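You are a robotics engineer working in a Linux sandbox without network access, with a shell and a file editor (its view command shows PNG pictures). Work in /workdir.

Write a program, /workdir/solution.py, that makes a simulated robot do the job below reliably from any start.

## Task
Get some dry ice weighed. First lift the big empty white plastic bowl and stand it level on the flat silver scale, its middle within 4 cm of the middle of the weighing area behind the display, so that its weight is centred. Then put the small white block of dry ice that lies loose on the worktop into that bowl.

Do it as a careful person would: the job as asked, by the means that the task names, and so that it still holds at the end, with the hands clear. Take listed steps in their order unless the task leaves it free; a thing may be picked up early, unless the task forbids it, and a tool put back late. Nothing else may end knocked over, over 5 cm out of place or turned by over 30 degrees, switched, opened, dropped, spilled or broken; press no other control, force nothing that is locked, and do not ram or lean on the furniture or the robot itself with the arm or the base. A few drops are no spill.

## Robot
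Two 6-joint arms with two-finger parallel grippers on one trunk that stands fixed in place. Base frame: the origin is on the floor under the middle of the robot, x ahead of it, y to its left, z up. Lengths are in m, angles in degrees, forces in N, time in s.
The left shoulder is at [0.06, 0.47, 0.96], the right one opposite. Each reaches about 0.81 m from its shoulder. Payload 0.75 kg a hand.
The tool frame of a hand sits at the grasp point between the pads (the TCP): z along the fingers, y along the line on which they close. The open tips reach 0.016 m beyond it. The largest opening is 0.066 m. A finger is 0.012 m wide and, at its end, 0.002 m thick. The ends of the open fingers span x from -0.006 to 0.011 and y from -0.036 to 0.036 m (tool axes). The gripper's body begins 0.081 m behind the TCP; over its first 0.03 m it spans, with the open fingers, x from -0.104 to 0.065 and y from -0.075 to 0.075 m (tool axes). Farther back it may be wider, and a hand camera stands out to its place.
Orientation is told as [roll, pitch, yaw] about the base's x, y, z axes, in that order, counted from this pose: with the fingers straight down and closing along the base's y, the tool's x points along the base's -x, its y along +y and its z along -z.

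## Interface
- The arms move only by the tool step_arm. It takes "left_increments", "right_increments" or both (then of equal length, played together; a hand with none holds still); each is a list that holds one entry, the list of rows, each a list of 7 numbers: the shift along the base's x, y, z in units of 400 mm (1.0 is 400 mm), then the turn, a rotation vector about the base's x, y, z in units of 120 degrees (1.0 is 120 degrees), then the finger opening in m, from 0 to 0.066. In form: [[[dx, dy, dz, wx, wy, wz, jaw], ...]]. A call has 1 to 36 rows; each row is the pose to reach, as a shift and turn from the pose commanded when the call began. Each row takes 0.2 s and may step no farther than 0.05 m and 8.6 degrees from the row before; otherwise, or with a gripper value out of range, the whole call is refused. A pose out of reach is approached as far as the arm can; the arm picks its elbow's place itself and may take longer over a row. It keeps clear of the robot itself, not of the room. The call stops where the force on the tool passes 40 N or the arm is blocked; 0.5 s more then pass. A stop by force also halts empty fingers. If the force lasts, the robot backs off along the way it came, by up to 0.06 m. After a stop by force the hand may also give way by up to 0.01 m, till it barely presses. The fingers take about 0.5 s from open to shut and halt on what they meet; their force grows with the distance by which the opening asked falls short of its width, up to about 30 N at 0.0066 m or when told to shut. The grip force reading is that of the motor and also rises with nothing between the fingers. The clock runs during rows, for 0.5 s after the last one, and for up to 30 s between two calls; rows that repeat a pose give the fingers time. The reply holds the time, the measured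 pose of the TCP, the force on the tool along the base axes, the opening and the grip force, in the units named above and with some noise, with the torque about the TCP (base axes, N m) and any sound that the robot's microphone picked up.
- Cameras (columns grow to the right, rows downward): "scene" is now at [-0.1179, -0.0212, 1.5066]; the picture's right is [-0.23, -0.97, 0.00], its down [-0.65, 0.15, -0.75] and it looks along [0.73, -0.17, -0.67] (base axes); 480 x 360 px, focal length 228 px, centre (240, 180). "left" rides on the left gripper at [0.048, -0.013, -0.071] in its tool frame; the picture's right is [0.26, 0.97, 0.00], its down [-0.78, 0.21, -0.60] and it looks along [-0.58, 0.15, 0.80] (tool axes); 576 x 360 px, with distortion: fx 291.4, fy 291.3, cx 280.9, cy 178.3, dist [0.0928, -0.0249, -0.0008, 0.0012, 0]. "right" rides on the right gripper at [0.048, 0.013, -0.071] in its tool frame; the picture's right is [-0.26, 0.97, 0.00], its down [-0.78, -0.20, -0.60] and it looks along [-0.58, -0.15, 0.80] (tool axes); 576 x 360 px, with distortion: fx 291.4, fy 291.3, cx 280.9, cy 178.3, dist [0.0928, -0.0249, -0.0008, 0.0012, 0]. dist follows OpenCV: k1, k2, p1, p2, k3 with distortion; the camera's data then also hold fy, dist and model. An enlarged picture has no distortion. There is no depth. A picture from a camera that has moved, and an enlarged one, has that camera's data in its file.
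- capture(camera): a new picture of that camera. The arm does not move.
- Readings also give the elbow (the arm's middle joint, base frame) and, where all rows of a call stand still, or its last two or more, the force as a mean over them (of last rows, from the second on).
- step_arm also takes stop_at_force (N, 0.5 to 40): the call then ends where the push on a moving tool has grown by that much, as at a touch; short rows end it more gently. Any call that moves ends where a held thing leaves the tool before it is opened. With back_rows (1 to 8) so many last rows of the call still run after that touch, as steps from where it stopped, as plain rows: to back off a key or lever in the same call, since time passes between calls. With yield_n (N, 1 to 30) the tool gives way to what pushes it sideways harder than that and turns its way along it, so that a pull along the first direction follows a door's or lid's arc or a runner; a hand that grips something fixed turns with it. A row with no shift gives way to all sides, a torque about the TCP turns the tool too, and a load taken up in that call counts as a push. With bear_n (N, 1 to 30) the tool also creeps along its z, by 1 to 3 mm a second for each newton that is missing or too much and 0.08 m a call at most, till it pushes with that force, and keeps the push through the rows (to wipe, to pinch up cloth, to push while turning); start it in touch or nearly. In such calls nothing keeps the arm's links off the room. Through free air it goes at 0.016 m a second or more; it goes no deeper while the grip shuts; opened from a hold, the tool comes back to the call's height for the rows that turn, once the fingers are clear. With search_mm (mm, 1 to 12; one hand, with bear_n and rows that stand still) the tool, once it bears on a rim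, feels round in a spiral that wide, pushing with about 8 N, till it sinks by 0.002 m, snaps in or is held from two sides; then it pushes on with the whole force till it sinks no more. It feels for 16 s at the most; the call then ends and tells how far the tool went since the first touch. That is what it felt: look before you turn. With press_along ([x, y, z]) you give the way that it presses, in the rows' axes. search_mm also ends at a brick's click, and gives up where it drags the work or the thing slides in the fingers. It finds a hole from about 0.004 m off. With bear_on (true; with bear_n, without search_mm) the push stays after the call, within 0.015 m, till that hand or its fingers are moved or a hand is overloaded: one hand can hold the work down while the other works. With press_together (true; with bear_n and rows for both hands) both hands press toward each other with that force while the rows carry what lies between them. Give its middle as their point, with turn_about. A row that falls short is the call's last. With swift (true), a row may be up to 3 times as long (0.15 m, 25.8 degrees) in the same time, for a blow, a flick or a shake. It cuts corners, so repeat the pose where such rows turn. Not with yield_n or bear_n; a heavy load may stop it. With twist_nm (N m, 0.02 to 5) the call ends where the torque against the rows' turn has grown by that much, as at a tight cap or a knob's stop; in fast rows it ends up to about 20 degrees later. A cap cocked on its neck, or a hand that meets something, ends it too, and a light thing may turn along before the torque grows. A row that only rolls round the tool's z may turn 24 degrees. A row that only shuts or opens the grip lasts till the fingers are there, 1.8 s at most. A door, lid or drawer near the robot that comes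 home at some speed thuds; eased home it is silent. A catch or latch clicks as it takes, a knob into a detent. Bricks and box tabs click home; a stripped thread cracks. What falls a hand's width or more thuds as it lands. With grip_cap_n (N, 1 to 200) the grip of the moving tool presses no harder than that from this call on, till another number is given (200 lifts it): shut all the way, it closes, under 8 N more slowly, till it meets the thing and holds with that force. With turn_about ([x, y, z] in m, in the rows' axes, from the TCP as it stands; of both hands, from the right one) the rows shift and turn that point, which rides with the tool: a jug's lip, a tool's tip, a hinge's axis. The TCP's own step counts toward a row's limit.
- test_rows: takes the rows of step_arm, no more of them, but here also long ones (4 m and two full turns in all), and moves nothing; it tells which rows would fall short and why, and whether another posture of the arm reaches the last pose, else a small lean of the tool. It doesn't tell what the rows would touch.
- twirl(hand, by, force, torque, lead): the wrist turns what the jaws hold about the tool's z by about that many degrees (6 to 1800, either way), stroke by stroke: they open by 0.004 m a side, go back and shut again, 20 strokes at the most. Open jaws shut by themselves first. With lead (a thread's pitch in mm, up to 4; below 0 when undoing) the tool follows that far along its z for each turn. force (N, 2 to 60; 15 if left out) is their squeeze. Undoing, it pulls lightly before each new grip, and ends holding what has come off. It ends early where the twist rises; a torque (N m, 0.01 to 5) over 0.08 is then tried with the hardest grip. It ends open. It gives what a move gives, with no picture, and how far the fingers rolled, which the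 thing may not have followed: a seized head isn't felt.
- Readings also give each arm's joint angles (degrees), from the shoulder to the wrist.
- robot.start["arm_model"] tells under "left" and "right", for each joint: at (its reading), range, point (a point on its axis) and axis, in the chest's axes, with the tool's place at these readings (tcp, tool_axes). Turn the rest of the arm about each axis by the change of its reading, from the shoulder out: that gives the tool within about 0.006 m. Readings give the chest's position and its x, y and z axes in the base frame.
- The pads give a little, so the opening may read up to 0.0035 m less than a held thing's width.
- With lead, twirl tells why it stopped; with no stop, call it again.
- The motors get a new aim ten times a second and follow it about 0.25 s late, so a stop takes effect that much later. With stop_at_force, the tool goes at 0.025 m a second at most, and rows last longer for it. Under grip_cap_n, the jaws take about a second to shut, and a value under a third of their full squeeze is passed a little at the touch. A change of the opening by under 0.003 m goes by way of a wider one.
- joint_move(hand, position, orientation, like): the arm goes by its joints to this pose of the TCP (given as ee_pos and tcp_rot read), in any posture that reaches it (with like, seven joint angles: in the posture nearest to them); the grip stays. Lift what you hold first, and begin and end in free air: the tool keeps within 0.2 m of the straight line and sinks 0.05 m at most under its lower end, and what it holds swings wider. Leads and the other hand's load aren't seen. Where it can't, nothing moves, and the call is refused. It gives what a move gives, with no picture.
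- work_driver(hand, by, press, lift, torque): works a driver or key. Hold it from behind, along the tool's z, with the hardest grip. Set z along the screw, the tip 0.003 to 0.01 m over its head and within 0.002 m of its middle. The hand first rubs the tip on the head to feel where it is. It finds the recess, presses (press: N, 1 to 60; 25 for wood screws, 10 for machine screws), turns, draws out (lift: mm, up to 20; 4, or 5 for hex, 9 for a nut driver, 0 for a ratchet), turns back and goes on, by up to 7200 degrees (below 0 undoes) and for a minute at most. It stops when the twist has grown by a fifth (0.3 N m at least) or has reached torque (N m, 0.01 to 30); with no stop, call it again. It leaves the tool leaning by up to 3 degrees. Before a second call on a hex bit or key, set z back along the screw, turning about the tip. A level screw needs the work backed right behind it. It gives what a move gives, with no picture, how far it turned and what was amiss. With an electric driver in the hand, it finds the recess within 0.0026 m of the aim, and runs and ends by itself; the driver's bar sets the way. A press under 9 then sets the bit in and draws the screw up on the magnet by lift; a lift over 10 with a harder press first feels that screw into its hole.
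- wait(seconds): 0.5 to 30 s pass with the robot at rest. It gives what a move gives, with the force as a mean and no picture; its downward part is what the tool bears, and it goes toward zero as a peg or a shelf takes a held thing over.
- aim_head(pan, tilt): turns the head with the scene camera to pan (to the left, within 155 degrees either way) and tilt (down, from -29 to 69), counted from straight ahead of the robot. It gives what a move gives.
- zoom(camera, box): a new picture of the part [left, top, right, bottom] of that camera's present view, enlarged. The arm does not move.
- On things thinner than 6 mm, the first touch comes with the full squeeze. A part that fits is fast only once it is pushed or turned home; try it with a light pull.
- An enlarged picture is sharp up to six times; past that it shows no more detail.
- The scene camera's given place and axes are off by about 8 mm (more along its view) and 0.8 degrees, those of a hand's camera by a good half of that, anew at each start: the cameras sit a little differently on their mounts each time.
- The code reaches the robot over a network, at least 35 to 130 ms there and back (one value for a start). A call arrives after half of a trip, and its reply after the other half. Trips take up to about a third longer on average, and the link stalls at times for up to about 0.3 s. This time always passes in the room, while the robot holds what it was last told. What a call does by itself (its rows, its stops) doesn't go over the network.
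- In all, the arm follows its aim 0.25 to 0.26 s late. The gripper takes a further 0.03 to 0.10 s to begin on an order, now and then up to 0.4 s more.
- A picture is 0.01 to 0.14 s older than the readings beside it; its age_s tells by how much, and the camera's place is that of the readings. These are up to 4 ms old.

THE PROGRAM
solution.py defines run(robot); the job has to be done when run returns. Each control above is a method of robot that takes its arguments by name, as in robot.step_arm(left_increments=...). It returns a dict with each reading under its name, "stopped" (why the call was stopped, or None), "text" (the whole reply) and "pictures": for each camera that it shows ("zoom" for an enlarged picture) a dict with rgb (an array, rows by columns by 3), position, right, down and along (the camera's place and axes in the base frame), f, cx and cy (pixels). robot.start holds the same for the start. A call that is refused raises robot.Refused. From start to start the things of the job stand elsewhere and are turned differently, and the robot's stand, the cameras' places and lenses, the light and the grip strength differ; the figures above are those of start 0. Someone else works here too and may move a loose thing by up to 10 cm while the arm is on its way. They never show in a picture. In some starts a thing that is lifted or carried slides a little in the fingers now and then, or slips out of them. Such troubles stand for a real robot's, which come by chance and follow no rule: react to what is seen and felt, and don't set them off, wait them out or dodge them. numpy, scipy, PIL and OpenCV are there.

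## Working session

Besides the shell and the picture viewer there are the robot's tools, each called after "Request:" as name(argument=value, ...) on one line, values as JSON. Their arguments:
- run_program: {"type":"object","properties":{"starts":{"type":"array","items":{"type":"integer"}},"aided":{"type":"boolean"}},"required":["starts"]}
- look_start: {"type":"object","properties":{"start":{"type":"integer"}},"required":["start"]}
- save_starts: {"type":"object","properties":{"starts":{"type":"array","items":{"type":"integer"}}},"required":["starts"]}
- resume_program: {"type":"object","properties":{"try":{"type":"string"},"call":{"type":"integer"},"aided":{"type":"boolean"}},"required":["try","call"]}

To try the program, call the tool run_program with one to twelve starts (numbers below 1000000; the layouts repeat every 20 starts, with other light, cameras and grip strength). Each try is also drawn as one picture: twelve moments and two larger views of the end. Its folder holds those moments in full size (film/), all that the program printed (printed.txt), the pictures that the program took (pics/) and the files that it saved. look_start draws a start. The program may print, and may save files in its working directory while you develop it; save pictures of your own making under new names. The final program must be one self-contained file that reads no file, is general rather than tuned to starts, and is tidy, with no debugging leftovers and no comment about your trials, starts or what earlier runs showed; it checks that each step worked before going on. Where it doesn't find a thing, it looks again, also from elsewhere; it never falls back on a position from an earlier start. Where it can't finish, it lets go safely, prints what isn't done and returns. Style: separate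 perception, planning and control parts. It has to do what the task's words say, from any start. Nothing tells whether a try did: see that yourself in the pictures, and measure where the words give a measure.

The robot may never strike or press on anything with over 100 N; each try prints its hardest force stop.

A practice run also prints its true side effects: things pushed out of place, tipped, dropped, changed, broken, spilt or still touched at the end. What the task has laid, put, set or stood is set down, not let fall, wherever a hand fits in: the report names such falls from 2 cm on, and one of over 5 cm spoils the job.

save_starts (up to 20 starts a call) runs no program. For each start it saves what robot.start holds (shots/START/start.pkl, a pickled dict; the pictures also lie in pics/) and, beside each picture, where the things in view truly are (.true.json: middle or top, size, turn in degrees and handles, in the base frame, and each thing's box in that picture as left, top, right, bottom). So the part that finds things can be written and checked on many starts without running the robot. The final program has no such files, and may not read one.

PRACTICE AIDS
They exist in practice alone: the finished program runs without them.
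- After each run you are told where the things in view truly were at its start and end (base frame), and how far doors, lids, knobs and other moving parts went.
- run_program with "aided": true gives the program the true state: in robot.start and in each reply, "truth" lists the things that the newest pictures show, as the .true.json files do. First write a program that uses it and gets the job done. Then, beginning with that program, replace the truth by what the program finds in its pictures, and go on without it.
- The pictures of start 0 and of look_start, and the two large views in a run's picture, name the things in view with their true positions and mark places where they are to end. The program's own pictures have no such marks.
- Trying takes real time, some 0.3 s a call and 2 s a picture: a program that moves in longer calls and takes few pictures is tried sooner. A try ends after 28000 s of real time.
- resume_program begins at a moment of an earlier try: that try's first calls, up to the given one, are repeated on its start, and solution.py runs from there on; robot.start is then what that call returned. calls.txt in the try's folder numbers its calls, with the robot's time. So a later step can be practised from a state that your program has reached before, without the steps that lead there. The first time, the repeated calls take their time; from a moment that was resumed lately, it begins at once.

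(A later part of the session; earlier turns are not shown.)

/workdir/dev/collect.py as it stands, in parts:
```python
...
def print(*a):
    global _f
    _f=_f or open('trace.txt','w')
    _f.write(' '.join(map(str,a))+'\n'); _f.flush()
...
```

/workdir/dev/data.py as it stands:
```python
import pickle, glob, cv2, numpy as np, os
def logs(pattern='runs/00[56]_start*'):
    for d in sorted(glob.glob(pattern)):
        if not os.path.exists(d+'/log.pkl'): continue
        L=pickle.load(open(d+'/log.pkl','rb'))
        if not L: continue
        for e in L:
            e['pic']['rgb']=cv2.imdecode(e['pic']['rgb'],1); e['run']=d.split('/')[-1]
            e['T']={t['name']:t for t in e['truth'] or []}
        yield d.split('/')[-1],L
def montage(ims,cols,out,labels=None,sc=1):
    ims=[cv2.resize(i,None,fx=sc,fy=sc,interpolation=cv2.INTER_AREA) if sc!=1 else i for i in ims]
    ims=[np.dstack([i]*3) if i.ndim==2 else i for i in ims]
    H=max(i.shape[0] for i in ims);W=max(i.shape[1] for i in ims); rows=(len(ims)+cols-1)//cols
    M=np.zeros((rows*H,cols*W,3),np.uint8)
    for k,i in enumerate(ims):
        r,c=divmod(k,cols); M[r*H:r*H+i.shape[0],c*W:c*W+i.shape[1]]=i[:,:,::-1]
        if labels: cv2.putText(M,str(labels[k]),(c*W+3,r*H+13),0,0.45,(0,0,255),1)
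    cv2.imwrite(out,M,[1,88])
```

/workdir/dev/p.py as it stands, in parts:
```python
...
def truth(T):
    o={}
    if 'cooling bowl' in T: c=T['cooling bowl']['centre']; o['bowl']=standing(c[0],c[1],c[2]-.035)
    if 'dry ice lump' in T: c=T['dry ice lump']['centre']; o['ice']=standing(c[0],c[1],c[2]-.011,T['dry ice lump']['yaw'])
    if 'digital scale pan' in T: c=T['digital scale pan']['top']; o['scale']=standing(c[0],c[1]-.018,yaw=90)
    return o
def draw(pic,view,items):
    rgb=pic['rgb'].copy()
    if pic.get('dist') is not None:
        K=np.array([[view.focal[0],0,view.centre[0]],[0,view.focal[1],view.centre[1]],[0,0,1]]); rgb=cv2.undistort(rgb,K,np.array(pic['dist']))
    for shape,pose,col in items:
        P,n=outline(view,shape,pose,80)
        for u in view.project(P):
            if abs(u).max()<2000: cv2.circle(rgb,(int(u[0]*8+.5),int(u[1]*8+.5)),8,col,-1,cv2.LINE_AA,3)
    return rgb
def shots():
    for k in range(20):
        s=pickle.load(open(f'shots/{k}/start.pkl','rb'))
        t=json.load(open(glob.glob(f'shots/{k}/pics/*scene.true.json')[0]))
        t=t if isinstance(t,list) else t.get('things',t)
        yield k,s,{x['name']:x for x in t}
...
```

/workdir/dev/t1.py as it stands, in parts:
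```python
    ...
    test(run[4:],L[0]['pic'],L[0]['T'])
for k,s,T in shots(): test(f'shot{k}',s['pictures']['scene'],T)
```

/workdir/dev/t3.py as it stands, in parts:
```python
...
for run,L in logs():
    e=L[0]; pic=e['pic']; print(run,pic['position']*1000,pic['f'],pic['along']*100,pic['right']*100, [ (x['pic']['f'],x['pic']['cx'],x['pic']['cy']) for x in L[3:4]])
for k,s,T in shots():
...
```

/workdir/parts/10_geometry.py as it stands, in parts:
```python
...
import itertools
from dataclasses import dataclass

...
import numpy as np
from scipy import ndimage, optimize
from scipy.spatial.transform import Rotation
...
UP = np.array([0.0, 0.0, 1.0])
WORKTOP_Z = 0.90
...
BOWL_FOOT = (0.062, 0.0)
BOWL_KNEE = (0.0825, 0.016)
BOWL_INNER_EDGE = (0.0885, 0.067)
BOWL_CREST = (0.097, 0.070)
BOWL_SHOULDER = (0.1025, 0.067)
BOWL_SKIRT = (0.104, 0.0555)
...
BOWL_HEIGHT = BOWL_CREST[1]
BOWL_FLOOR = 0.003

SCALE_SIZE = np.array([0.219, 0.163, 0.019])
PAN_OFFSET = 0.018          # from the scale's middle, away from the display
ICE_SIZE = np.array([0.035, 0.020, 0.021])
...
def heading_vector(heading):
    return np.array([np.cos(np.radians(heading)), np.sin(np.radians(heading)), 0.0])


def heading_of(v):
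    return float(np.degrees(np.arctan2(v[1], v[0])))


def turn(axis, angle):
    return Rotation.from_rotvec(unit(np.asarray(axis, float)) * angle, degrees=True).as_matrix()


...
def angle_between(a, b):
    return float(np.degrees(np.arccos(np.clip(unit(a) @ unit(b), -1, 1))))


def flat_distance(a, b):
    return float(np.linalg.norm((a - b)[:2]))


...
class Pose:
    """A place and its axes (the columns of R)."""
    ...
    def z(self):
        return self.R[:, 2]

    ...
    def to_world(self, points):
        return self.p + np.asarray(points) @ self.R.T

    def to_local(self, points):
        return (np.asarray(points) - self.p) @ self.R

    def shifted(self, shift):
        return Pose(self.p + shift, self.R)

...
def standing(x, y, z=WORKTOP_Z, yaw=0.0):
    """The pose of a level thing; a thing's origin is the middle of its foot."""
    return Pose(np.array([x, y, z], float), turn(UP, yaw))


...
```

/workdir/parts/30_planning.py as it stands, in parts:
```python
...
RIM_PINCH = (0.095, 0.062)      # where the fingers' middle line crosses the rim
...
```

View /workdir/view/a.jpg

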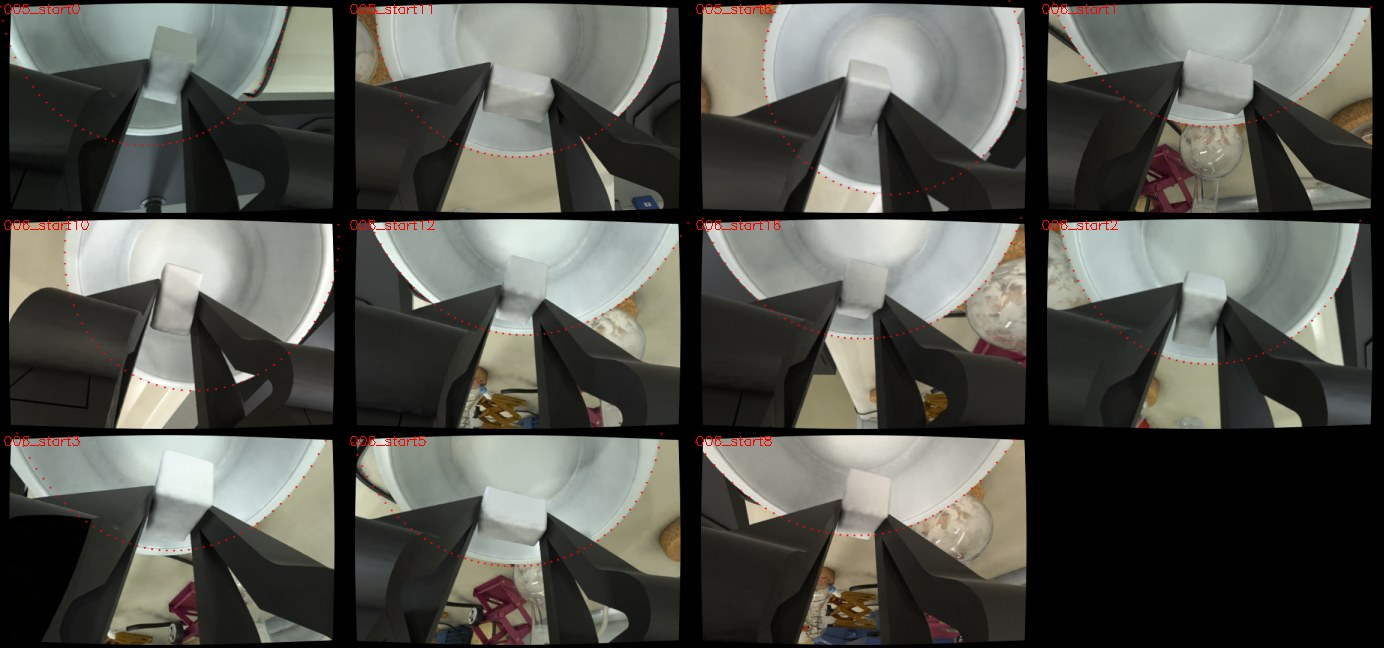

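```bash
cd /workdir; cat > parts/20_perception.py <<'EOF'


# =============================================================================
# Perception
# =============================================================================

WORK_AREA = ((0.16, 0.80), (-0.62, 0.66))       # the x and y that the hands can serve
HEAD_TILT = 45
HEAD_PANS = (0, -25, 25)


class View:
    """One picture, freed of distortion, with its camera and maps of its tone."""

    def __init__(self, picture):
        self.camera = Pose(np.array(picture["position"], float),
                           np.column_stack([picture["right"], picture["down"], picture["along"]]))
        self.focal = np.array([picture["f"], picture.get("fy", picture["f"])])
        self.centre = np.array([picture["cx"], picture["cy"]]) - 0.5
        rgb = cv2.GaussianBlur(picture["rgb"].astype(np.float32), (0, 0), 0.7)
        filled = np.ones(rgb.shape[:2], np.float32)
        if picture.get("dist") is not None:
            lens = np.array([[self.focal[0], 0, self.centre[0]], [0, self.focal[1], self.centre[1]], [0, 0, 1]])
            rgb, filled = (cv2.undistort(image, lens, np.array(picture["dist"])) for image in (rgb, filled))
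        logs = np.log(rgb + 8)
        self.light = logs @ np.float32([0.3, 0.5, 0.2])
        self.warmth = logs @ np.float32([0.6, 0.4, -1.0])
        self.green = logs @ np.float32([-0.6, 1.0, -0.4])
        self.void = filled < 0.99
        self.dark = self.light < np.percentile(self.light, 85) - 1.0    # the robot is nearly black

    def depth(self, points):
        return (np.asarray(points) - self.camera.p) @ self.camera.z

    def project(self, points):
        local = self.camera.to_local(points)
        return self.centre + self.focal * local[..., :2] / np.maximum(local[..., 2:], 0.005)

    @staticmethod
    def sample(image, pixels, outside=np.nan):
        """The image's values at pixels that come as rows by columns by two."""
        return cv2.remap(image.astype(np.float32), np.clip(pixels, -9, 9999).astype(np.float32), None,
                         cv2.INTER_LINEAR, borderValue=outside)

    def covered_by(self, points, margin=0.004):
        """The mask of the pixels within the convex outline of these points."""
        mask = np.zeros(self.light.shape, np.uint8)
        pixels = np.clip(self.project(points), -9999, 9999).round().astype(np.int32)
        cv2.fillConvexPoly(mask, cv2.convexHull(pixels), 1)
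        reach = int(np.ceil(margin * self.focal[0] / max(self.depth(points).mean(), 0.05)))
        return cv2.dilate(mask, np.ones((2 * reach + 1,) * 2, np.uint8)) > 0

    def slid_to(self, pose, point, z):
        """The pose, slid along the line of sight until this point of it is at height z."""
        ray = point - self.camera.p
        return pose.shifted(ray * (z - point[2]) / ray[2])


def grid(area, cell):
    """Points of the floor plan over an area, as rows by columns by three."""
    x, y = np.meshgrid(*(np.arange(low, high + cell / 2, cell) for low, high in area), indexing="ij")
    return np.stack([x, y, np.zeros_like(x)], axis=-1)


def area_round(point, radius):
    return [(c - radius, c + radius) for c in point[:2]]


def circle(radius, height, count=48):
    angles = np.linspace(0, 2 * np.pi, count, endpoint=False)
    return np.column_stack([radius * np.cos(angles), radius * np.sin(angles), np.full(count, height)])


def rounded_rectangle(size, radius, height, count=48):
    ring = circle(radius, height, count) @ turn(UP, 180 / count).T
    return ring + np.sign(ring) * [size[0] / 2 - radius, size[1] / 2 - radius, 0]


def evenly_spaced(ring, count):
    """Points along a closed line, and the piece of it on which each one lies."""
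    closed = np.vstack([ring, ring[:1]])
    lengths = np.append(0, np.cumsum(np.linalg.norm(np.diff(closed, axis=0), axis=1)))
    at = (np.arange(count) + 0.5) / count * lengths[-1]
    return np.column_stack([np.interp(at, lengths, column) for column in closed.T]), np.searchsorted(lengths, at) - 1


@dataclass(frozen=True)
class Shape:
    """What a thing looks like, in its own frame."""
    parts: list             # the vertices of each of its convex parts
    inner: np.ndarray       # pairs of points, just inside and just outside of it
    outer: np.ndarray
    lightness: float        # how far it stands out by being lighter, and by being less yellow
    coolness: float
    reach: float            # how far off a first guess may be

    def vertices(self, pose):
        return pose.to_world(np.vstack(self.parts))


def block_shape(size):
    levels = ((0.0005, 0.001), (0.0005, size[2] - 0.002), (0.0035, size[2]))
    return Shape([np.vstack([rounded_rectangle(size - inset, 0.002, height, 8) for inset, height in levels])],
                 circle(0.005, 0.017, 16), circle(0.032, 0.010, 16), 2.0, 6.0, 0.008)


BOWL = Shape([np.vstack([circle(*ring) for ring in rings]) for rings in
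              ((BOWL_CREST, BOWL_SHOULDER, BOWL_SKIRT), (BOWL_FOOT, BOWL_KNEE, BOWL_INNER_EDGE))],
             circle(0.093, 0.068, 40), circle(0.114, 0.062, 40), 2.0, 6.0, 0.014)
SCALE = Shape([np.vstack([rounded_rectangle(SCALE_SIZE, 0.021, height) for height in (0.0035, SCALE_SIZE[2])])],
              evenly_spaced(rounded_rectangle(SCALE_SIZE - 0.026, 0.010, SCALE_SIZE[2]), 40)[0],
              evenly_spaced(rounded_rectangle(SCALE_SIZE + 0.030, 0.030, 0.010), 40)[0], -1.5, 8.0, 0.014)
ICE = block_shape(ICE_SIZE)
ICE_ON_END = block_shape(ICE_SIZE[::-1])
ICE_IN_BOWL = replace(ICE, lightness=4.0, coolness=0.0)


@dataclass
class Sighting:
    pose: Pose
    seen: float = 0.0       # the share of the outline that is in view
    support: float = 0.0    # the share of that along which the picture has an edge

    def holds(self, seen, support):
        return self.seen >= seen and self.support >= support


class Matcher:
    """Finds one shape in one view, by the step in tone along its outline."""

    def __init__(self, view, shape, hidden=False):
        self.view, self.shape = view, shape
        tone = np.where(view.void | hidden, np.nan, shape.lightness * view.light - shape.coolness * view.warmth)
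        self.inside = np.where(view.dark, np.nan, tone)
        self.outside = tone if shape.lightness > 0 else self.inside

    def _steps(self, inner, outer):
        return self.view.sample(self.inside, inner) - self.view.sample(self.outside, outer)

    def scan(self, area, z, cell, count, yaws=(0,)):
        """The level poses in an area at which the shape stands out most all round."""
        places = grid(area, cell) + z * UP
        scores = []
        for yaw in yaws:
            steps = np.tanh(self._steps(*(self.view.project(places.reshape(-1, 1, 3) + probes @ turn(UP, yaw).T)
                                          for probes in (self.shape.inner, self.shape.outer))))
            score = np.nan_to_num(steps).mean(axis=1) / np.sqrt(np.isfinite(steps).mean(axis=1) + 0.1)
            scores.append(score.reshape(places.shape[:2]))
        score, which = np.max(scores, axis=0), np.argmax(scores, axis=0)
        peaks = np.argwhere((score == ndimage.maximum_filter(score, int(0.04 / cell) | 1)) & (score > 0.1))
        peaks = sorted(map(tuple, peaks), key=lambda peak: -score[peak])[:count]
        return [standing(*places[peak], yaws[which[peak]]) for peak in peaks]

    def outline(self, pose):
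        """Points of the thing on its outline, with the outward directions in the picture."""
        project = self.view.project
        parts = [pose.to_world(vertices) for vertices in self.shape.parts]
        rings = [part[cv2.convexHull(project(part).astype(np.float32), returnPoints=False)[:, 0]] for part in parts]
        found = []
        for ring in rings:
            points, piece = evenly_spaced(ring, 100)
            tangents = (np.roll(project(ring), -1, axis=0) - project(ring))[piece]
            normals = tangents[:, ::-1] * [1, -1] / np.linalg.norm(tangents, axis=1, keepdims=True)
            others = [project(other).astype(np.float32) for other in rings if other is not ring]
            free = [all(cv2.pointPolygonTest(other, pixel, False) < 0 for other in others)
                    for pixel in project(points).tolist()]
            found.append((points[free], normals[free]))
        return tuple(map(np.vstack, zip(*found)))

    def _edges(self, points, normals, reach):
        """Along each normal, the offset and the height of the likeliest step; and a pixel's size there."""
        pixel = np.maximum(self.view.depth(points), 0.02)[:, None] / self.view.focal[0]
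        offsets = np.linspace(-reach, reach, 25)
        half_width = np.maximum(max(reach / 5, 0.0008) / pixel, 1.3)
        steps = self._steps(*(self.view.project(points)[:, None] + (offsets / pixel + side * half_width)[..., None]
                              * normals[:, None] for side in (-1, 1)))
        seen = np.isfinite(steps[:, offsets <= 0]).mean(axis=1) > 0.9
        steps = np.clip(np.nan_to_num(steps), 0, None)
        best = np.argmax(np.sqrt(steps) * (1 - 0.3 * (offsets / reach) ** 2), axis=1)
        return offsets[best], np.where(seen, steps[np.arange(len(best)), best], np.nan), pixel[:, 0]

    def fit(self, pose, freedom, pivot=(0, 0, 0)):
        """Move the shape from a first guess until its outline lies on the picture's edges.

        freedom tells how far it is likely to be off along, and turned about, x, y and z.
        """
        view, spread, moved = self.view, np.array(freedom) * np.repeat([1, np.pi / 180], 3), np.zeros(6)
        for reach in self.shape.reach * np.array([1, 1, 0.7, 0.5, 0.35, 0.3, 0.3]):
            centre = pose.to_world(pivot)
            points, normals = self.outline(pose)
            offsets, heights, _ = self._edges(points, normals, reach)
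            aside = ((view.project(points) - view.centre) / view.focal * normals).sum(axis=1)
            outward = np.column_stack([normals, -aside]) @ view.camera.R.T
            slopes = np.hstack([outward, np.cross(points - centre, outward)]) * spread
            trust, step = np.clip(np.nan_to_num(heights), 0, 1) / 0.003 ** 2, np.zeros(6)
            for softness in (1.0, 0.5, 0.3, 0.2):
                weighted = slopes.T * trust / (1 + ((offsets - slopes @ step) / (softness * reach)) ** 2)
                step = np.linalg.solve(weighted @ slopes + np.eye(6), weighted @ offsets - moved)
            moved += step
            shift, spin = np.split(step * spread, 2)
            R = Rotation.from_rotvec(spin).as_matrix()
            pose = Pose(centre + shift + R @ (pose.p - centre), R @ pose.R)
        offsets, heights, pixel = self._edges(*self.outline(pose), 0.5 * self.shape.reach)
        on_edge = np.abs(offsets) < np.maximum(0.2 * self.shape.reach, 1.2 * pixel)
        seen = np.isfinite(heights)
        support = (on_edge * np.clip(np.nan_to_num(heights) / 0.4, 0, 1)).sum() / max(seen.sum(), 1)
        return Sighting(pose, float(seen.mean()), float(support))


def best_of(sightings):
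    return max(sightings, key=lambda s: s.support * np.sqrt(s.seen), default=Sighting(None))


def match_bowl(view, near, radius, freedom, hidden=False, tilts=(), pivot=(0, 0, 0)):
    matcher = Matcher(view, BOWL, hidden)
    places = [near] + matcher.scan(area_round(near.p, radius), near.p[2], 0.006, 2)
    turns = [np.eye(3)] + [turn(heading_vector(heading), tilt) for tilt in tilts for heading in range(0, 360, 90)]
    return best_of([matcher.fit(Pose(place.p, R @ near.R), freedom, pivot) for place in places for R in turns])


def match_ice(view, near, radius, height_freedom, hidden=False, shapes=(ICE, ICE_ON_END)):
    hidden = hidden | ndimage.binary_dilation(view.dark, iterations=2)
    matchers = [Matcher(view, shape, hidden) for shape in shapes]
    places = [near] + matchers[0].scan(area_round(near.p, radius), near.p[2], 0.004, 4)
    return best_of([matcher.fit(standing(*place.p, yaw), (0.03, 0.03, height_freedom, 0, 0, 40))
                    for matcher in matchers for place in places for yaw in range(0, 180, 30)])


def is_whiter_than_round_it(view, ice):
    """The block is less yellow than the worktop, or else much lighter than what it lies on."""
    inner, outer = (view.project(ice.to_world(probes))[None] for probes in (ICE.inner, ICE.outer))
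    warmer, lighter = (view.sample(tone, inner) - view.sample(tone, outer) for tone in (view.warmth, view.light))
    return np.mean((warmer < -0.06) | (lighter > 0.35)) > 0.55


def with_display_behind(view, scale):
    """The scale's pose, turned so that its green display lies toward its -x."""
    display = grid(((-0.098, -0.068), (-0.04, 0.04)), 0.004) + SCALE_SIZE[2] * UP
    turned = Pose(scale.p, turn(UP, 180) @ scale.R)
    return max((scale, turned), key=lambda pose: np.percentile(
        view.sample(view.green, view.project(pose.to_world(display)), -1.0), 90))


def support_height(scale, point):
    on_scale = scale is not None and (np.abs(scale.to_local(point)[:2]) < SCALE_SIZE[:2] / 2).all()
    return WORKTOP_Z + on_scale * SCALE_SIZE[2]


class Clutter:
    """A floor plan of where other things stand on the worktop, or hide it."""
    CELL = 0.005

    def __init__(self, view):
        self.places = grid(WORK_AREA, self.CELL) + WORKTOP_Z * UP
        self.taken = np.zeros(self.places.shape[:2], bool)
        self.room = np.ones(self.taken.shape)
        profile = np.nanmedian(view.sample(view.light + 2 * view.warmth, view.project(self.places[:50])), axis=1)
        self.front_edge = self.places[np.nanargmax(profile[3:] - profile[:-3]), 0, 0] + 0.03

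    def update(self, view, hidden):
        """Take in an overview. Behind the job's own things, what was seen before stays."""
        pixels = view.project(self.places)
        warmth, green, light = (view.sample(tone, pixels, 0.0) for tone in (view.warmth, view.green, view.light))
        seen = (view.sample(hidden, pixels, 1.0) == 0) & (self.places[..., 0] > self.front_edge + 0.03)
        near = seen & (self.places[..., 0] < self.front_edge + 0.25)
        coloured = (np.abs(warmth - np.median(warmth[near])) > 0.10) | (np.abs(green - np.median(green[near])) > 0.06)
        # Cords are thin and lie flat; clear glass shows only by its fainter lines.
        lines = ndimage.black_tophat(light, 5)
        faint = (lines > 0.13) & ~ndimage.binary_dilation(lines > 0.45, iterations=4)
        glass = ndimage.binary_closing(faint & ndimage.binary_erosion(seen, iterations=3), iterations=4)
        self.taken = np.where(seen, ndimage.binary_opening(seen & (coloured | glass), np.ones((3, 3))), self.taken)
        self.room = ndimage.distance_transform_edt(~self.taken) * self.CELL

    def distance(self, points):
        cells = (np.asarray(points)[:, :2] - self.places[0, 0, :2]) / self.CELL
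        return ndimage.map_coordinates(self.room, cells.T, order=1, mode="nearest") - self.CELL / 2


@dataclass
class Scene:
    """Where the things were last seen."""
    bowl: Pose = None
    scale: Pose = None
    ice: Pose = None
    ice_in_view: bool = False
    ice_in_bowl: bool = False
    clutter: Clutter = None

    def hidden_in(self, view, margin=0.004):
        return view.covered_by(BOWL.vertices(self.bowl), margin)


class Eyes:
    """Takes the pictures and finds the job's things in them."""

    def __init__(self, robot):
        self.robot = robot
        self.overview = None

    def _capture(self, camera):
        return View(self.robot.capture(camera=camera)["pictures"][camera])

    def _close_up(self, point, half_width):
        view = self.overview
        half_size = np.array(view.light.shape[::-1]) / 2
        half = half_size * np.clip(half_width * view.focal[0] / view.depth(point) / half_size[0], 1 / 6, 1)
        middle = np.clip(view.project(point), half, 2 * half_size - half)
        box = [int(round(edge)) for edge in (*(middle - half), *(middle + half))]
        return View(self.robot.zoom(camera="scene", box=box)["pictures"]["zoom"])

    def survey(self, scene):
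        """Bring the scene up to date by the head camera. Tells whether bowl and scale were found."""
        for pan in HEAD_PANS:
            self.robot.aim_head(pan=pan, tilt=HEAD_TILT)
            self.overview = self._capture("scene")
            view, bowl = self._find_bowl()
            scale = bowl and self._find_scale(bowl, scene.scale)
            if scale:
                break
        else:
            return False
        scene.scale, scene.bowl = scale, self._at_rest(view, bowl, scale)
        scene.clutter = scene.clutter or Clutter(self.overview)
        ice = self._ice_in_bowl(view, bowl)
        scene.ice_in_bowl = ice is not None
        ice = ice or self._find_loose_ice(scene)
        scene.ice, scene.ice_in_view = ice or scene.ice, ice is not None
        things = [(BOWL, scene.bowl), (SCALE, scale)] + [(ICE, ice)] * scene.ice_in_view
        scene.clutter.update(self.overview, np.any([self.overview.covered_by(shape.vertices(pose), 0.005)
                                                    for shape, pose in things], axis=0))
        return True

    def _find_bowl(self):
        for guess in Matcher(self.overview, BOWL).scan(WORK_AREA, WORKTOP_Z + 0.01, 0.008, 3):
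            view = self._close_up(guess.p + 0.04 * UP, 0.19)
            found = match_bowl(view, guess, 0.03, (0.03, 0.03, 0.03, 10, 10, 0), tilts=(12,))
            if found.holds(0.5, 0.65):
                return view, found.pose
        return None, None

    @staticmethod
    def _at_rest(view, bowl, scale):
        """A picture tells direction better than distance, so the bowl is slid onto what bears it."""
        rise = BOWL_FOOT[0] * np.linalg.norm(bowl.z[:2]) if angle_between(bowl.z, UP) > LEVEL else 0.0
        middle = bowl.to_world([0, 0, 0.05])
        high = view.slid_to(bowl, middle, WORKTOP_Z + SCALE_SIZE[2] + 0.05)
        rest = view.slid_to(bowl, middle, (WORKTOP_Z + rise if rise else support_height(scale, high.p)) + 0.05)
        return rest if rise else standing(*rest.p)

    def _find_scale(self, bowl, last):
        matcher = Matcher(self.overview, SCALE, self.overview.covered_by(BOWL.vertices(bowl)))
        guesses = matcher.scan(WORK_AREA, WORKTOP_Z, 0.01, 3, range(0, 180, 12))
        for guess in [last] * (last is not None) + guesses:
            view = self._close_up(guess.p, 0.19)
            found = Matcher(view, SCALE, view.covered_by(BOWL.vertices(bowl))).fit(guess, (0.03, 0.03, 0.015, 0, 0, 20))
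            if found.holds(0.2, 0.68):
                scale = view.slid_to(found.pose, found.pose.p + 0.015 * UP, WORKTOP_Z + 0.015)
                return scale if guess is last else with_display_behind(view, scale)
        return None

    @staticmethod
    def _ice_in_bowl(view, bowl):
        outside = ~view.covered_by(bowl.to_world(circle(*BOWL_INNER_EDGE)), 0)
        found = match_ice(view, bowl.shifted(BOWL_FLOOR * UP), 0.07, 0.004, outside, [ICE_IN_BOWL])
        return found.pose if found.holds(0.4, 0.45) else None

    def _find_loose_ice(self, scene):
        area = ((scene.clutter.front_edge, WORK_AREA[0][1]), WORK_AREA[1])
        matcher = Matcher(self.overview, ICE, scene.hidden_in(self.overview))
        guesses = matcher.scan(area, WORKTOP_Z, 0.005, 12)
        guesses.sort(key=lambda guess: -self._plainness(guess))
        for guess in guesses[:4]:
            view = self._close_up(guess.p, 0.05)
            found = match_ice(view, guess, 0.02, 0.015, scene.hidden_in(view))
            if found.holds(0.6, 0.8) and is_whiter_than_round_it(view, found.pose):
                middle = found.pose.p + 0.01 * UP
                high = view.slid_to(found.pose, middle, WORKTOP_Z + SCALE_SIZE[2] + 0.01)
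                return view.slid_to(found.pose, middle, support_height(scene.scale, high.p) + 0.01)
        return None

    def _plainness(self, guess):
        """How well the overview shows a white spot here, on a plain ground."""
        view = self.overview
        inner, outer = (view.project(guess.to_world(probes))[None] for probes in (ICE.inner, ICE.outer))
        tone = ICE.lightness * view.light - ICE.coolness * view.warmth
        spot, ground = view.sample(tone, inner, 0.0).mean(), view.sample(tone, outer, 0.0)
        return min(spot - np.median(ground), 1.0) - 2 * np.median(np.abs(ground - np.median(ground)))

    def held_bowl(self, expected):
        """The carried bowl as the head camera sees it; the hand's height stands in for its distance."""
        view = self._close_up(expected.p + 0.04 * UP, 0.2)
        pinch = (-RIM_PINCH[0], 0, RIM_PINCH[1])
        found = match_bowl(view, expected, 0.04, (0.03, 0.03, 0.03, 10, 10, 0), tilts=(12,))
        if found.holds(0.35, 0.6):
            return view.slid_to(found.pose, found.pose.to_world(pinch), expected.to_world(pinch)[2])
        return None

    def is_bowl_at(self, expected):
        view = self._close_up(expected.p + 0.04 * UP, 0.2)
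        found = match_bowl(view, expected, 0.03, (0.03, 0.03, 0.015, 0, 0, 0))
        return found.holds(0.25, 0.6) and flat_distance(found.pose.p, expected.p) < 0.025

    def bowl_from_hand(self, name, expected, radius, pivot=(0, 0, 0), carried=None):
        """The bowl as this hand's readings place it. A carried block hides part of it."""
        view = self._capture(name)
        hidden = carried is not None and view.covered_by(ICE.vertices(carried), 0.008)
        found = match_bowl(view, expected, radius, (0.03, 0.03, 0.005, 4, 4, 0), hidden, pivot=pivot)
        return found.pose if found.holds(0.18, 0.8) else None

    def ice_from_hand(self, name, expected, radius):
        """The block as this hand's readings place it, turned as nearly as can be as expected."""
        view = self._capture(name)
        found = match_ice(view, expected, radius, 0.008)
        if found.holds(0.6, 0.75) and is_whiter_than_round_it(view, found.pose):
            return Pose(found.pose.p, turn(UP, 180 * (found.pose.R[:, 0] @ expected.R[:, 0] < 0)) @ found.pose.R)
        return None
EOF
python - <<'EOF'
s=open('/workdir/parts/10_geometry.py').read()
s=s.replace("from dataclasses import dataclass","from dataclasses import dataclass, replace").replace("from scipy import ndimage, optimize","from scipy import ndimage")
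s=s.replace("BOWL_FLOOR = 0.003\n","BOWL_FLOOR = 0.003\nRIM_PINCH = (0.095, 0.062)  # where the fingers' middle line crosses the rim\nLEVEL = 4.0                 # a bowl that seems tilted by less stands flat\n")
open('/workdir/parts/10_geometry.py','w').write(s)
s=open('/workdir/dev/p.py').read()
s=s.replace("P,n=outline(view,shape,pose,80)","P,n=Matcher(view,shape).outline(pose)")
open('/workdir/dev/p.py','w').write(s)
EOF
cat > dev/t10.py <<'EOF'
exec(open('dev/p.py').read())
ims=[];lab=[]
E=Eyes(None)
def one(name,pic,T):
    v=View(pic); t=truth(T); E.overview=v; C=Clutter(v)
    b=match_bowl(v,t['bowl'],.03,(.03,.03,.02,0,0,0)).pose
    s=Matcher(v,SCALE).fit(t['scale'],(.03,.03,.015,0,0,20)).pose
    sc=Scene(bowl=b,scale=s,clutter=C)
    G=Matcher(v,ICE,sc.hidden_in(v)).scan(((C.front_edge,.8),WORK_AREA[1]),.9,.005,12); G.sort(key=lambda g:-E._plainness(g))
    out=f"{name} edge-bowl {1000*(C.front_edge-b.p[0]):.0f} disp {heading_of(with_display_behind(v,s).R[:,0]):.0f}"
    th=[(BOWL,b),(SCALE,s)]
    if 'ice' in t:
        d=[flat_distance(g.p,t['ice'].p) for g in G]; k=int(np.argmin(d)); out+=f" ice rank {k} d {d[k]*1000:.0f} {[round(float(E._plainness(g)),2) for g in G[:3]]}"; th.append((ICE,G[k]))
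    print(out)
    C.update(v,np.any([v.covered_by(a.vertices(p),.005) for a,p in th],0))
    rgb=cv2.remap(pic['rgb'],v.project(C.places).astype(np.float32),None,cv2.INTER_LINEAR); rgb[C.taken]=rgb[C.taken]//2+np.uint8([127,0,0]); rgb[int((C.front_edge-.16)/.005)]=(0,0,255)
    return rgb[::-1,::-1]
for run,L in logs(): ims.append(one(run,L[0]['pic'],L[0]['T'])); lab.append(run[4:])
for k,s,T in shots(): one(f'shot{k}',s['pictures']['scene'],T)
montage(ims,3,'view/a.jpg',lab,1.8)
EOF
python dev/t10.py
```

```text
005_start0 edge-bowl -164 disp 89 ice rank 0 d 12 [0.78, 0.55, 0.52]
005_start11 edge-bowl -166 disp 92 ice rank 1 d 5 [0.83, 0.81, 0.46]
005_start6 edge-bowl -168 disp 90 ice rank 0 d 4 [0.9, 0.22, 0.14]
006_start1 edge-bowl -174 disp 92 ice rank 0 d 11 [0.74, 0.54, 0.29]
006_start10 edge-bowl -178 disp 91 ice rank 0 d 17 [0.9, 0.54, 0.46]
006_start12 edge-bowl -170 disp 91 ice rank 0 d 13 [0.84, 0.79, 0.75]
006_start16 edge-bowl -173 disp 92 ice rank 1 d 3 [0.84, 0.79, 0.37]
006_start2 edge-bowl -152 disp 91 ice rank 0 d 12 [0.92, 0.56, 0.44]
006_start3 edge-bowl -166 disp 92 ice rank 1 d 16 [0.93, 0.76, 0.35]
006_start5 edge-bowl -172 disp 92 ice rank 0 d 9 [0.87, 0.63, 0.57]
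006_start8 edge-bowl -181 disp 92 ice rank 2 d 19 [0.92, 0.8, 0.73]
shot0 edge-bowl -163 disp 89 ice rank 0 d 12 [0.68, 0.64, 0.46]
shot1 edge-bowl -172 disp 91 ice rank 0 d 7 [0.72, 0.43, 0.43]
shot2 edge-bowl -151 disp 92 ice rank 0 d 17 [0.88, 0.44, 0.4]
shot3 edge-bowl -166 disp 91 ice rank 0 d 19 [0.82, 0.61, 0.21]
shot4 edge-bowl -149 disp 91 ice rank 0 d 28 [0.92, 0.64, 0.1]
shot5 edge-bowl -171 disp 91 ice rank 0 d 7 [0.92, 0.72, 0.43]
shot6 edge-bowl -164 disp 91 ice rank 0 d 1 [0.86, 0.65, 0.26]
shot7 edge-bowl -170 disp 92 ice rank 0 d 15 [0.91, 0.44, 0.3]
shot8 edge-bowl -181 disp 91 ice rank 1 d 20 [0.93, 0.82, 0.66]
shot9 edge-bowl -168 disp 92 ice rank 0 d 21 [0.94, 0.56, 0.49]
shot10 edge-bowl -178 disp 91 ice rank 0 d 12 [0.84, 0.23, 0.22]
shot11 edge-bowl -169 disp 91 ice rank 0 d 18 [0.71, 0.69, 0.54]
shot12 edge-bowl -169 disp 92 ice rank 1 d 8 [0.88, 0.79, 0.31]
shot13 edge-bowl -174 disp 90 ice rank 0 d 10 [0.82, 0.52, 0.49]
shot14 edge-bowl -166 disp 90 ice rank 0 d 11 [0.88, 0.65, 0.55]
shot15 edge-bowl -167 disp 90 ice rank 0 d 17 [0.93, 0.78, 0.51]
shot16 edge-bowl -171 disp 92 ice rank 1 d 3 [0.9, 0.69, 0.31]
shot17 edge-bowl -160 disp 92 ice rank 0 d 21 [0.67, 0.5, 0.47]
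shot18 edge-bowl -166 disp 92 ice rank 0 d 17 [0.87, 0.45, 0.27]
shot19 edge-bowl -173 disp 91 ice rank 0 d 16 [0.95, 0.65, 0.58]
```

View /workdir/view/a.jpg

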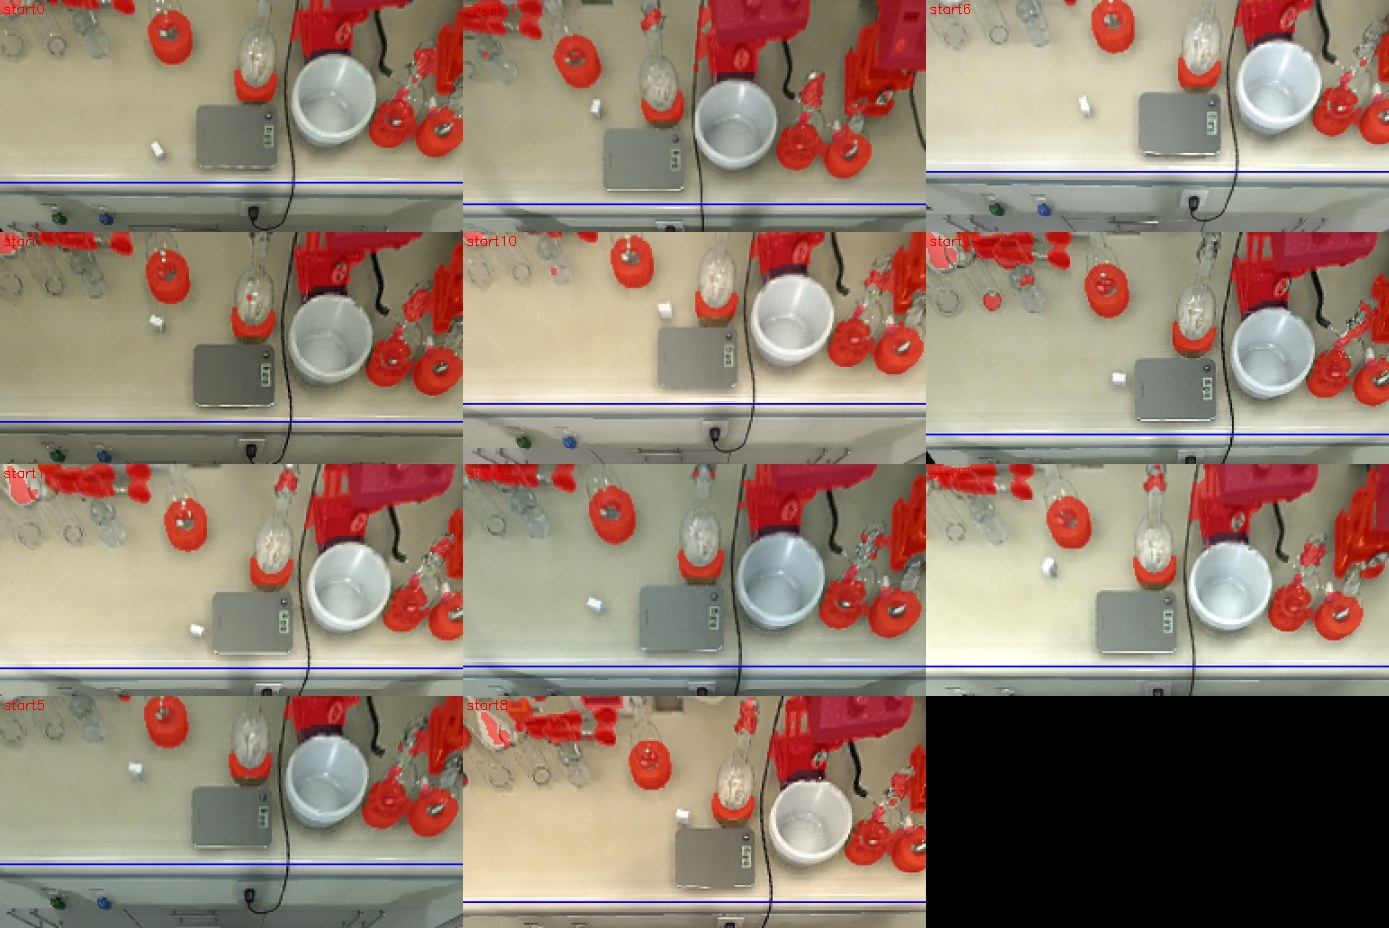

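```bash
cd /workdir; python - <<'EOF'
s=open('parts/20_perception.py').read()
a=s.index("        # Cords are thin"); b=s.index("        self.room = ndimage.distance")
s=s[:a]+'''        # Clear glass shows only by its faint lines; a black line is a cord that lies flat.
        lines = ndimage.black_tophat(light, 5)
        cord = ndimage.binary_dilation(lines > 0.5, iterations=5)
        glass = ndimage.binary_closing((lines > 0.07) & ~cord & ndimage.binary_erosion(seen, iterations=3),
                                       np.ones((7, 7)))
        solid = ndimage.binary_opening(seen & (coloured | glass), np.ones((3, 3)))
        # Only a thing's front is sure to show, so it is taken to reach 5 cm farther back.
        solid = ndimage.maximum_filter1d(solid, 11, axis=0, origin=5)
        self.taken = np.where(seen, solid, self.taken)
'''+s[b:]
s=s.replace("2 * np.median(np.abs(ground - np.median(ground)))","np.mean(np.abs(ground - np.median(ground)))")
open('parts/20_perception.py','w').write(s)
EOF
python dev/t10.py | awk '{print $1,$7,$8,$11,$12,$13}' | paste - - -
cat > dev/t11.py <<'EOF'
exec(open('dev/p.py').read())
for run,L in logs():
    t=truth(L[0]['T']); out=run+' '
    for e in L[1:3]+[L[5]]:
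        v=View(e['pic']); hid=v.covered_by(BOWL.vertices(t['bowl']))
        R=[]
        for g in Matcher(v,ICE,hid).scan(((.27,.8),WORK_AREA[1]),.9,.005,8):
            f=match_ice(v,g,.012,.015,hid); true=flat_distance(v.slid_to(f.pose,f.pose.p,.9).p,t['ice'].p)<.035
            if true or f.holds(.6,.7): R.append(f"{'T' if true else 'F'}{f.seen:.1f}/{f.support:.2f}/{int(is_whiter_than_round_it(v,f.pose))}"+('' if true else str((f.pose.p-t['bowl'].p)*100)))
        out+=' | '+' '.join(R)
    print(out)
EOF
time python dev/t11.py
```

```text
005_start0 rank 0 [0.89, 0.74, 0.44]	005_start11 rank 0 [0.9, 0.76, 0.62]	005_start6 rank 0 [0.91, 0.48, 0.44]
006_start1 rank 0 [0.88, 0.52, 0.45]	006_start10 rank 0 [0.91, 0.58, 0.57]	006_start12 rank 0 [0.88, 0.87, 0.8]
006_start16 rank 0 [0.87, 0.85, 0.51]	006_start2 rank 0 [0.95, 0.55, 0.51]	006_start3 rank 1 [0.87, 0.84, 0.65]
006_start5 rank 0 [0.89, 0.74, 0.59]	006_start8 rank 1 [0.89, 0.83, 0.57]	shot0 rank 0 [0.84, 0.76, 0.48]
shot1 rank 2 [0.64, 0.58, 0.55]	shot2 rank 0 [0.93, 0.66, 0.54]	shot3 rank 0 [0.85, 0.8, 0.47]
shot4 rank 0 [0.91, 0.66, 0.49]	shot5 rank 0 [0.94, 0.83, 0.58]	shot6 rank 0 [0.91, 0.57, 0.55]
shot7 rank 0 [0.92, 0.56, 0.52]	shot8 rank 1 [0.91, 0.9, 0.65]	shot9 rank 0 [0.92, 0.58, 0.53]
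shot10 rank 0 [0.91, 0.59, 0.54]	shot11 rank 10 [0.69, 0.68, 0.58]	shot12 rank 0 [0.87, 0.85, 0.52]
shot13 rank 0 [0.89, 0.66, 0.56]	shot14 rank 0 [0.91, 0.67, 0.62]	shot15 rank 0 [0.94, 0.87, 0.64]
shot16 rank 1 [0.87, 0.84, 0.63]	shot17 rank 0 [0.86, 0.69, 0.61]	shot18 rank 0 [0.9, 0.7, 0.55]
shot19 rank 0 [0.94, 0.74, 0.56]		
005_start0  | F1.0/0.83/1[30.8 16.2 -0.1] F0.6/0.85/1[ 15.2 -25.5   0.1] | T1.0/0.97/1 | T1.0/0.99/1
005_start11  |  | T1.0/1.00/1 | T1.0/1.00/1
005_start6  | F1.0/0.70/1[  5.2 -20.9  -0.3] | F0.9/0.73/1[21.7 42.9 -0.1] T1.0/1.00/1 F1.0/0.74/1[19.7 40.8 -0.1] | T1.0/1.00/1
006_start1  |  | T1.0/1.00/1 F0.7/0.84/0[31.2 83.8  0.3] | T1.0/1.00/1
006_start10  |  | T1.0/1.00/1 | T1.0/1.00/1 F0.7/0.76/0[29.1 17.4 -0.1]
006_start12  | F0.8/0.77/0[36.7 15.6 -0.7] | T1.0/1.00/1 F0.6/0.72/1[31.3 85.4  0.2] | T1.0/1.00/1
006_start16  | F0.7/0.80/1[36.3 13.5 -0.1] F0.6/0.78/1[  5.4 -19.2   0. ] | T1.0/1.00/1 | T1.0/1.00/1
006_start2  | F0.9/0.72/1[  8.4 -23.1   0.1] | T1.0/1.00/1 | T1.0/1.00/1
006_start3  | F0.9/0.73/1[37.7 21.1 -0.2] | F0.8/0.81/1[37.4 21.1 -0.1] T1.0/0.98/1 | T1.0/1.00/1
006_start5  |  | T1.0/1.00/1 F1.0/0.71/1[20.5 41.2  0.4] | T1.0/1.00/1
006_start8  | T1.0/0.92/1 F0.6/0.76/0[  4.8 -19.2   0. ] | T1.0/1.00/1 | T1.0/1.00/1
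real	0m29.210s
user	0m29.170s
sys	0m0.295s
```

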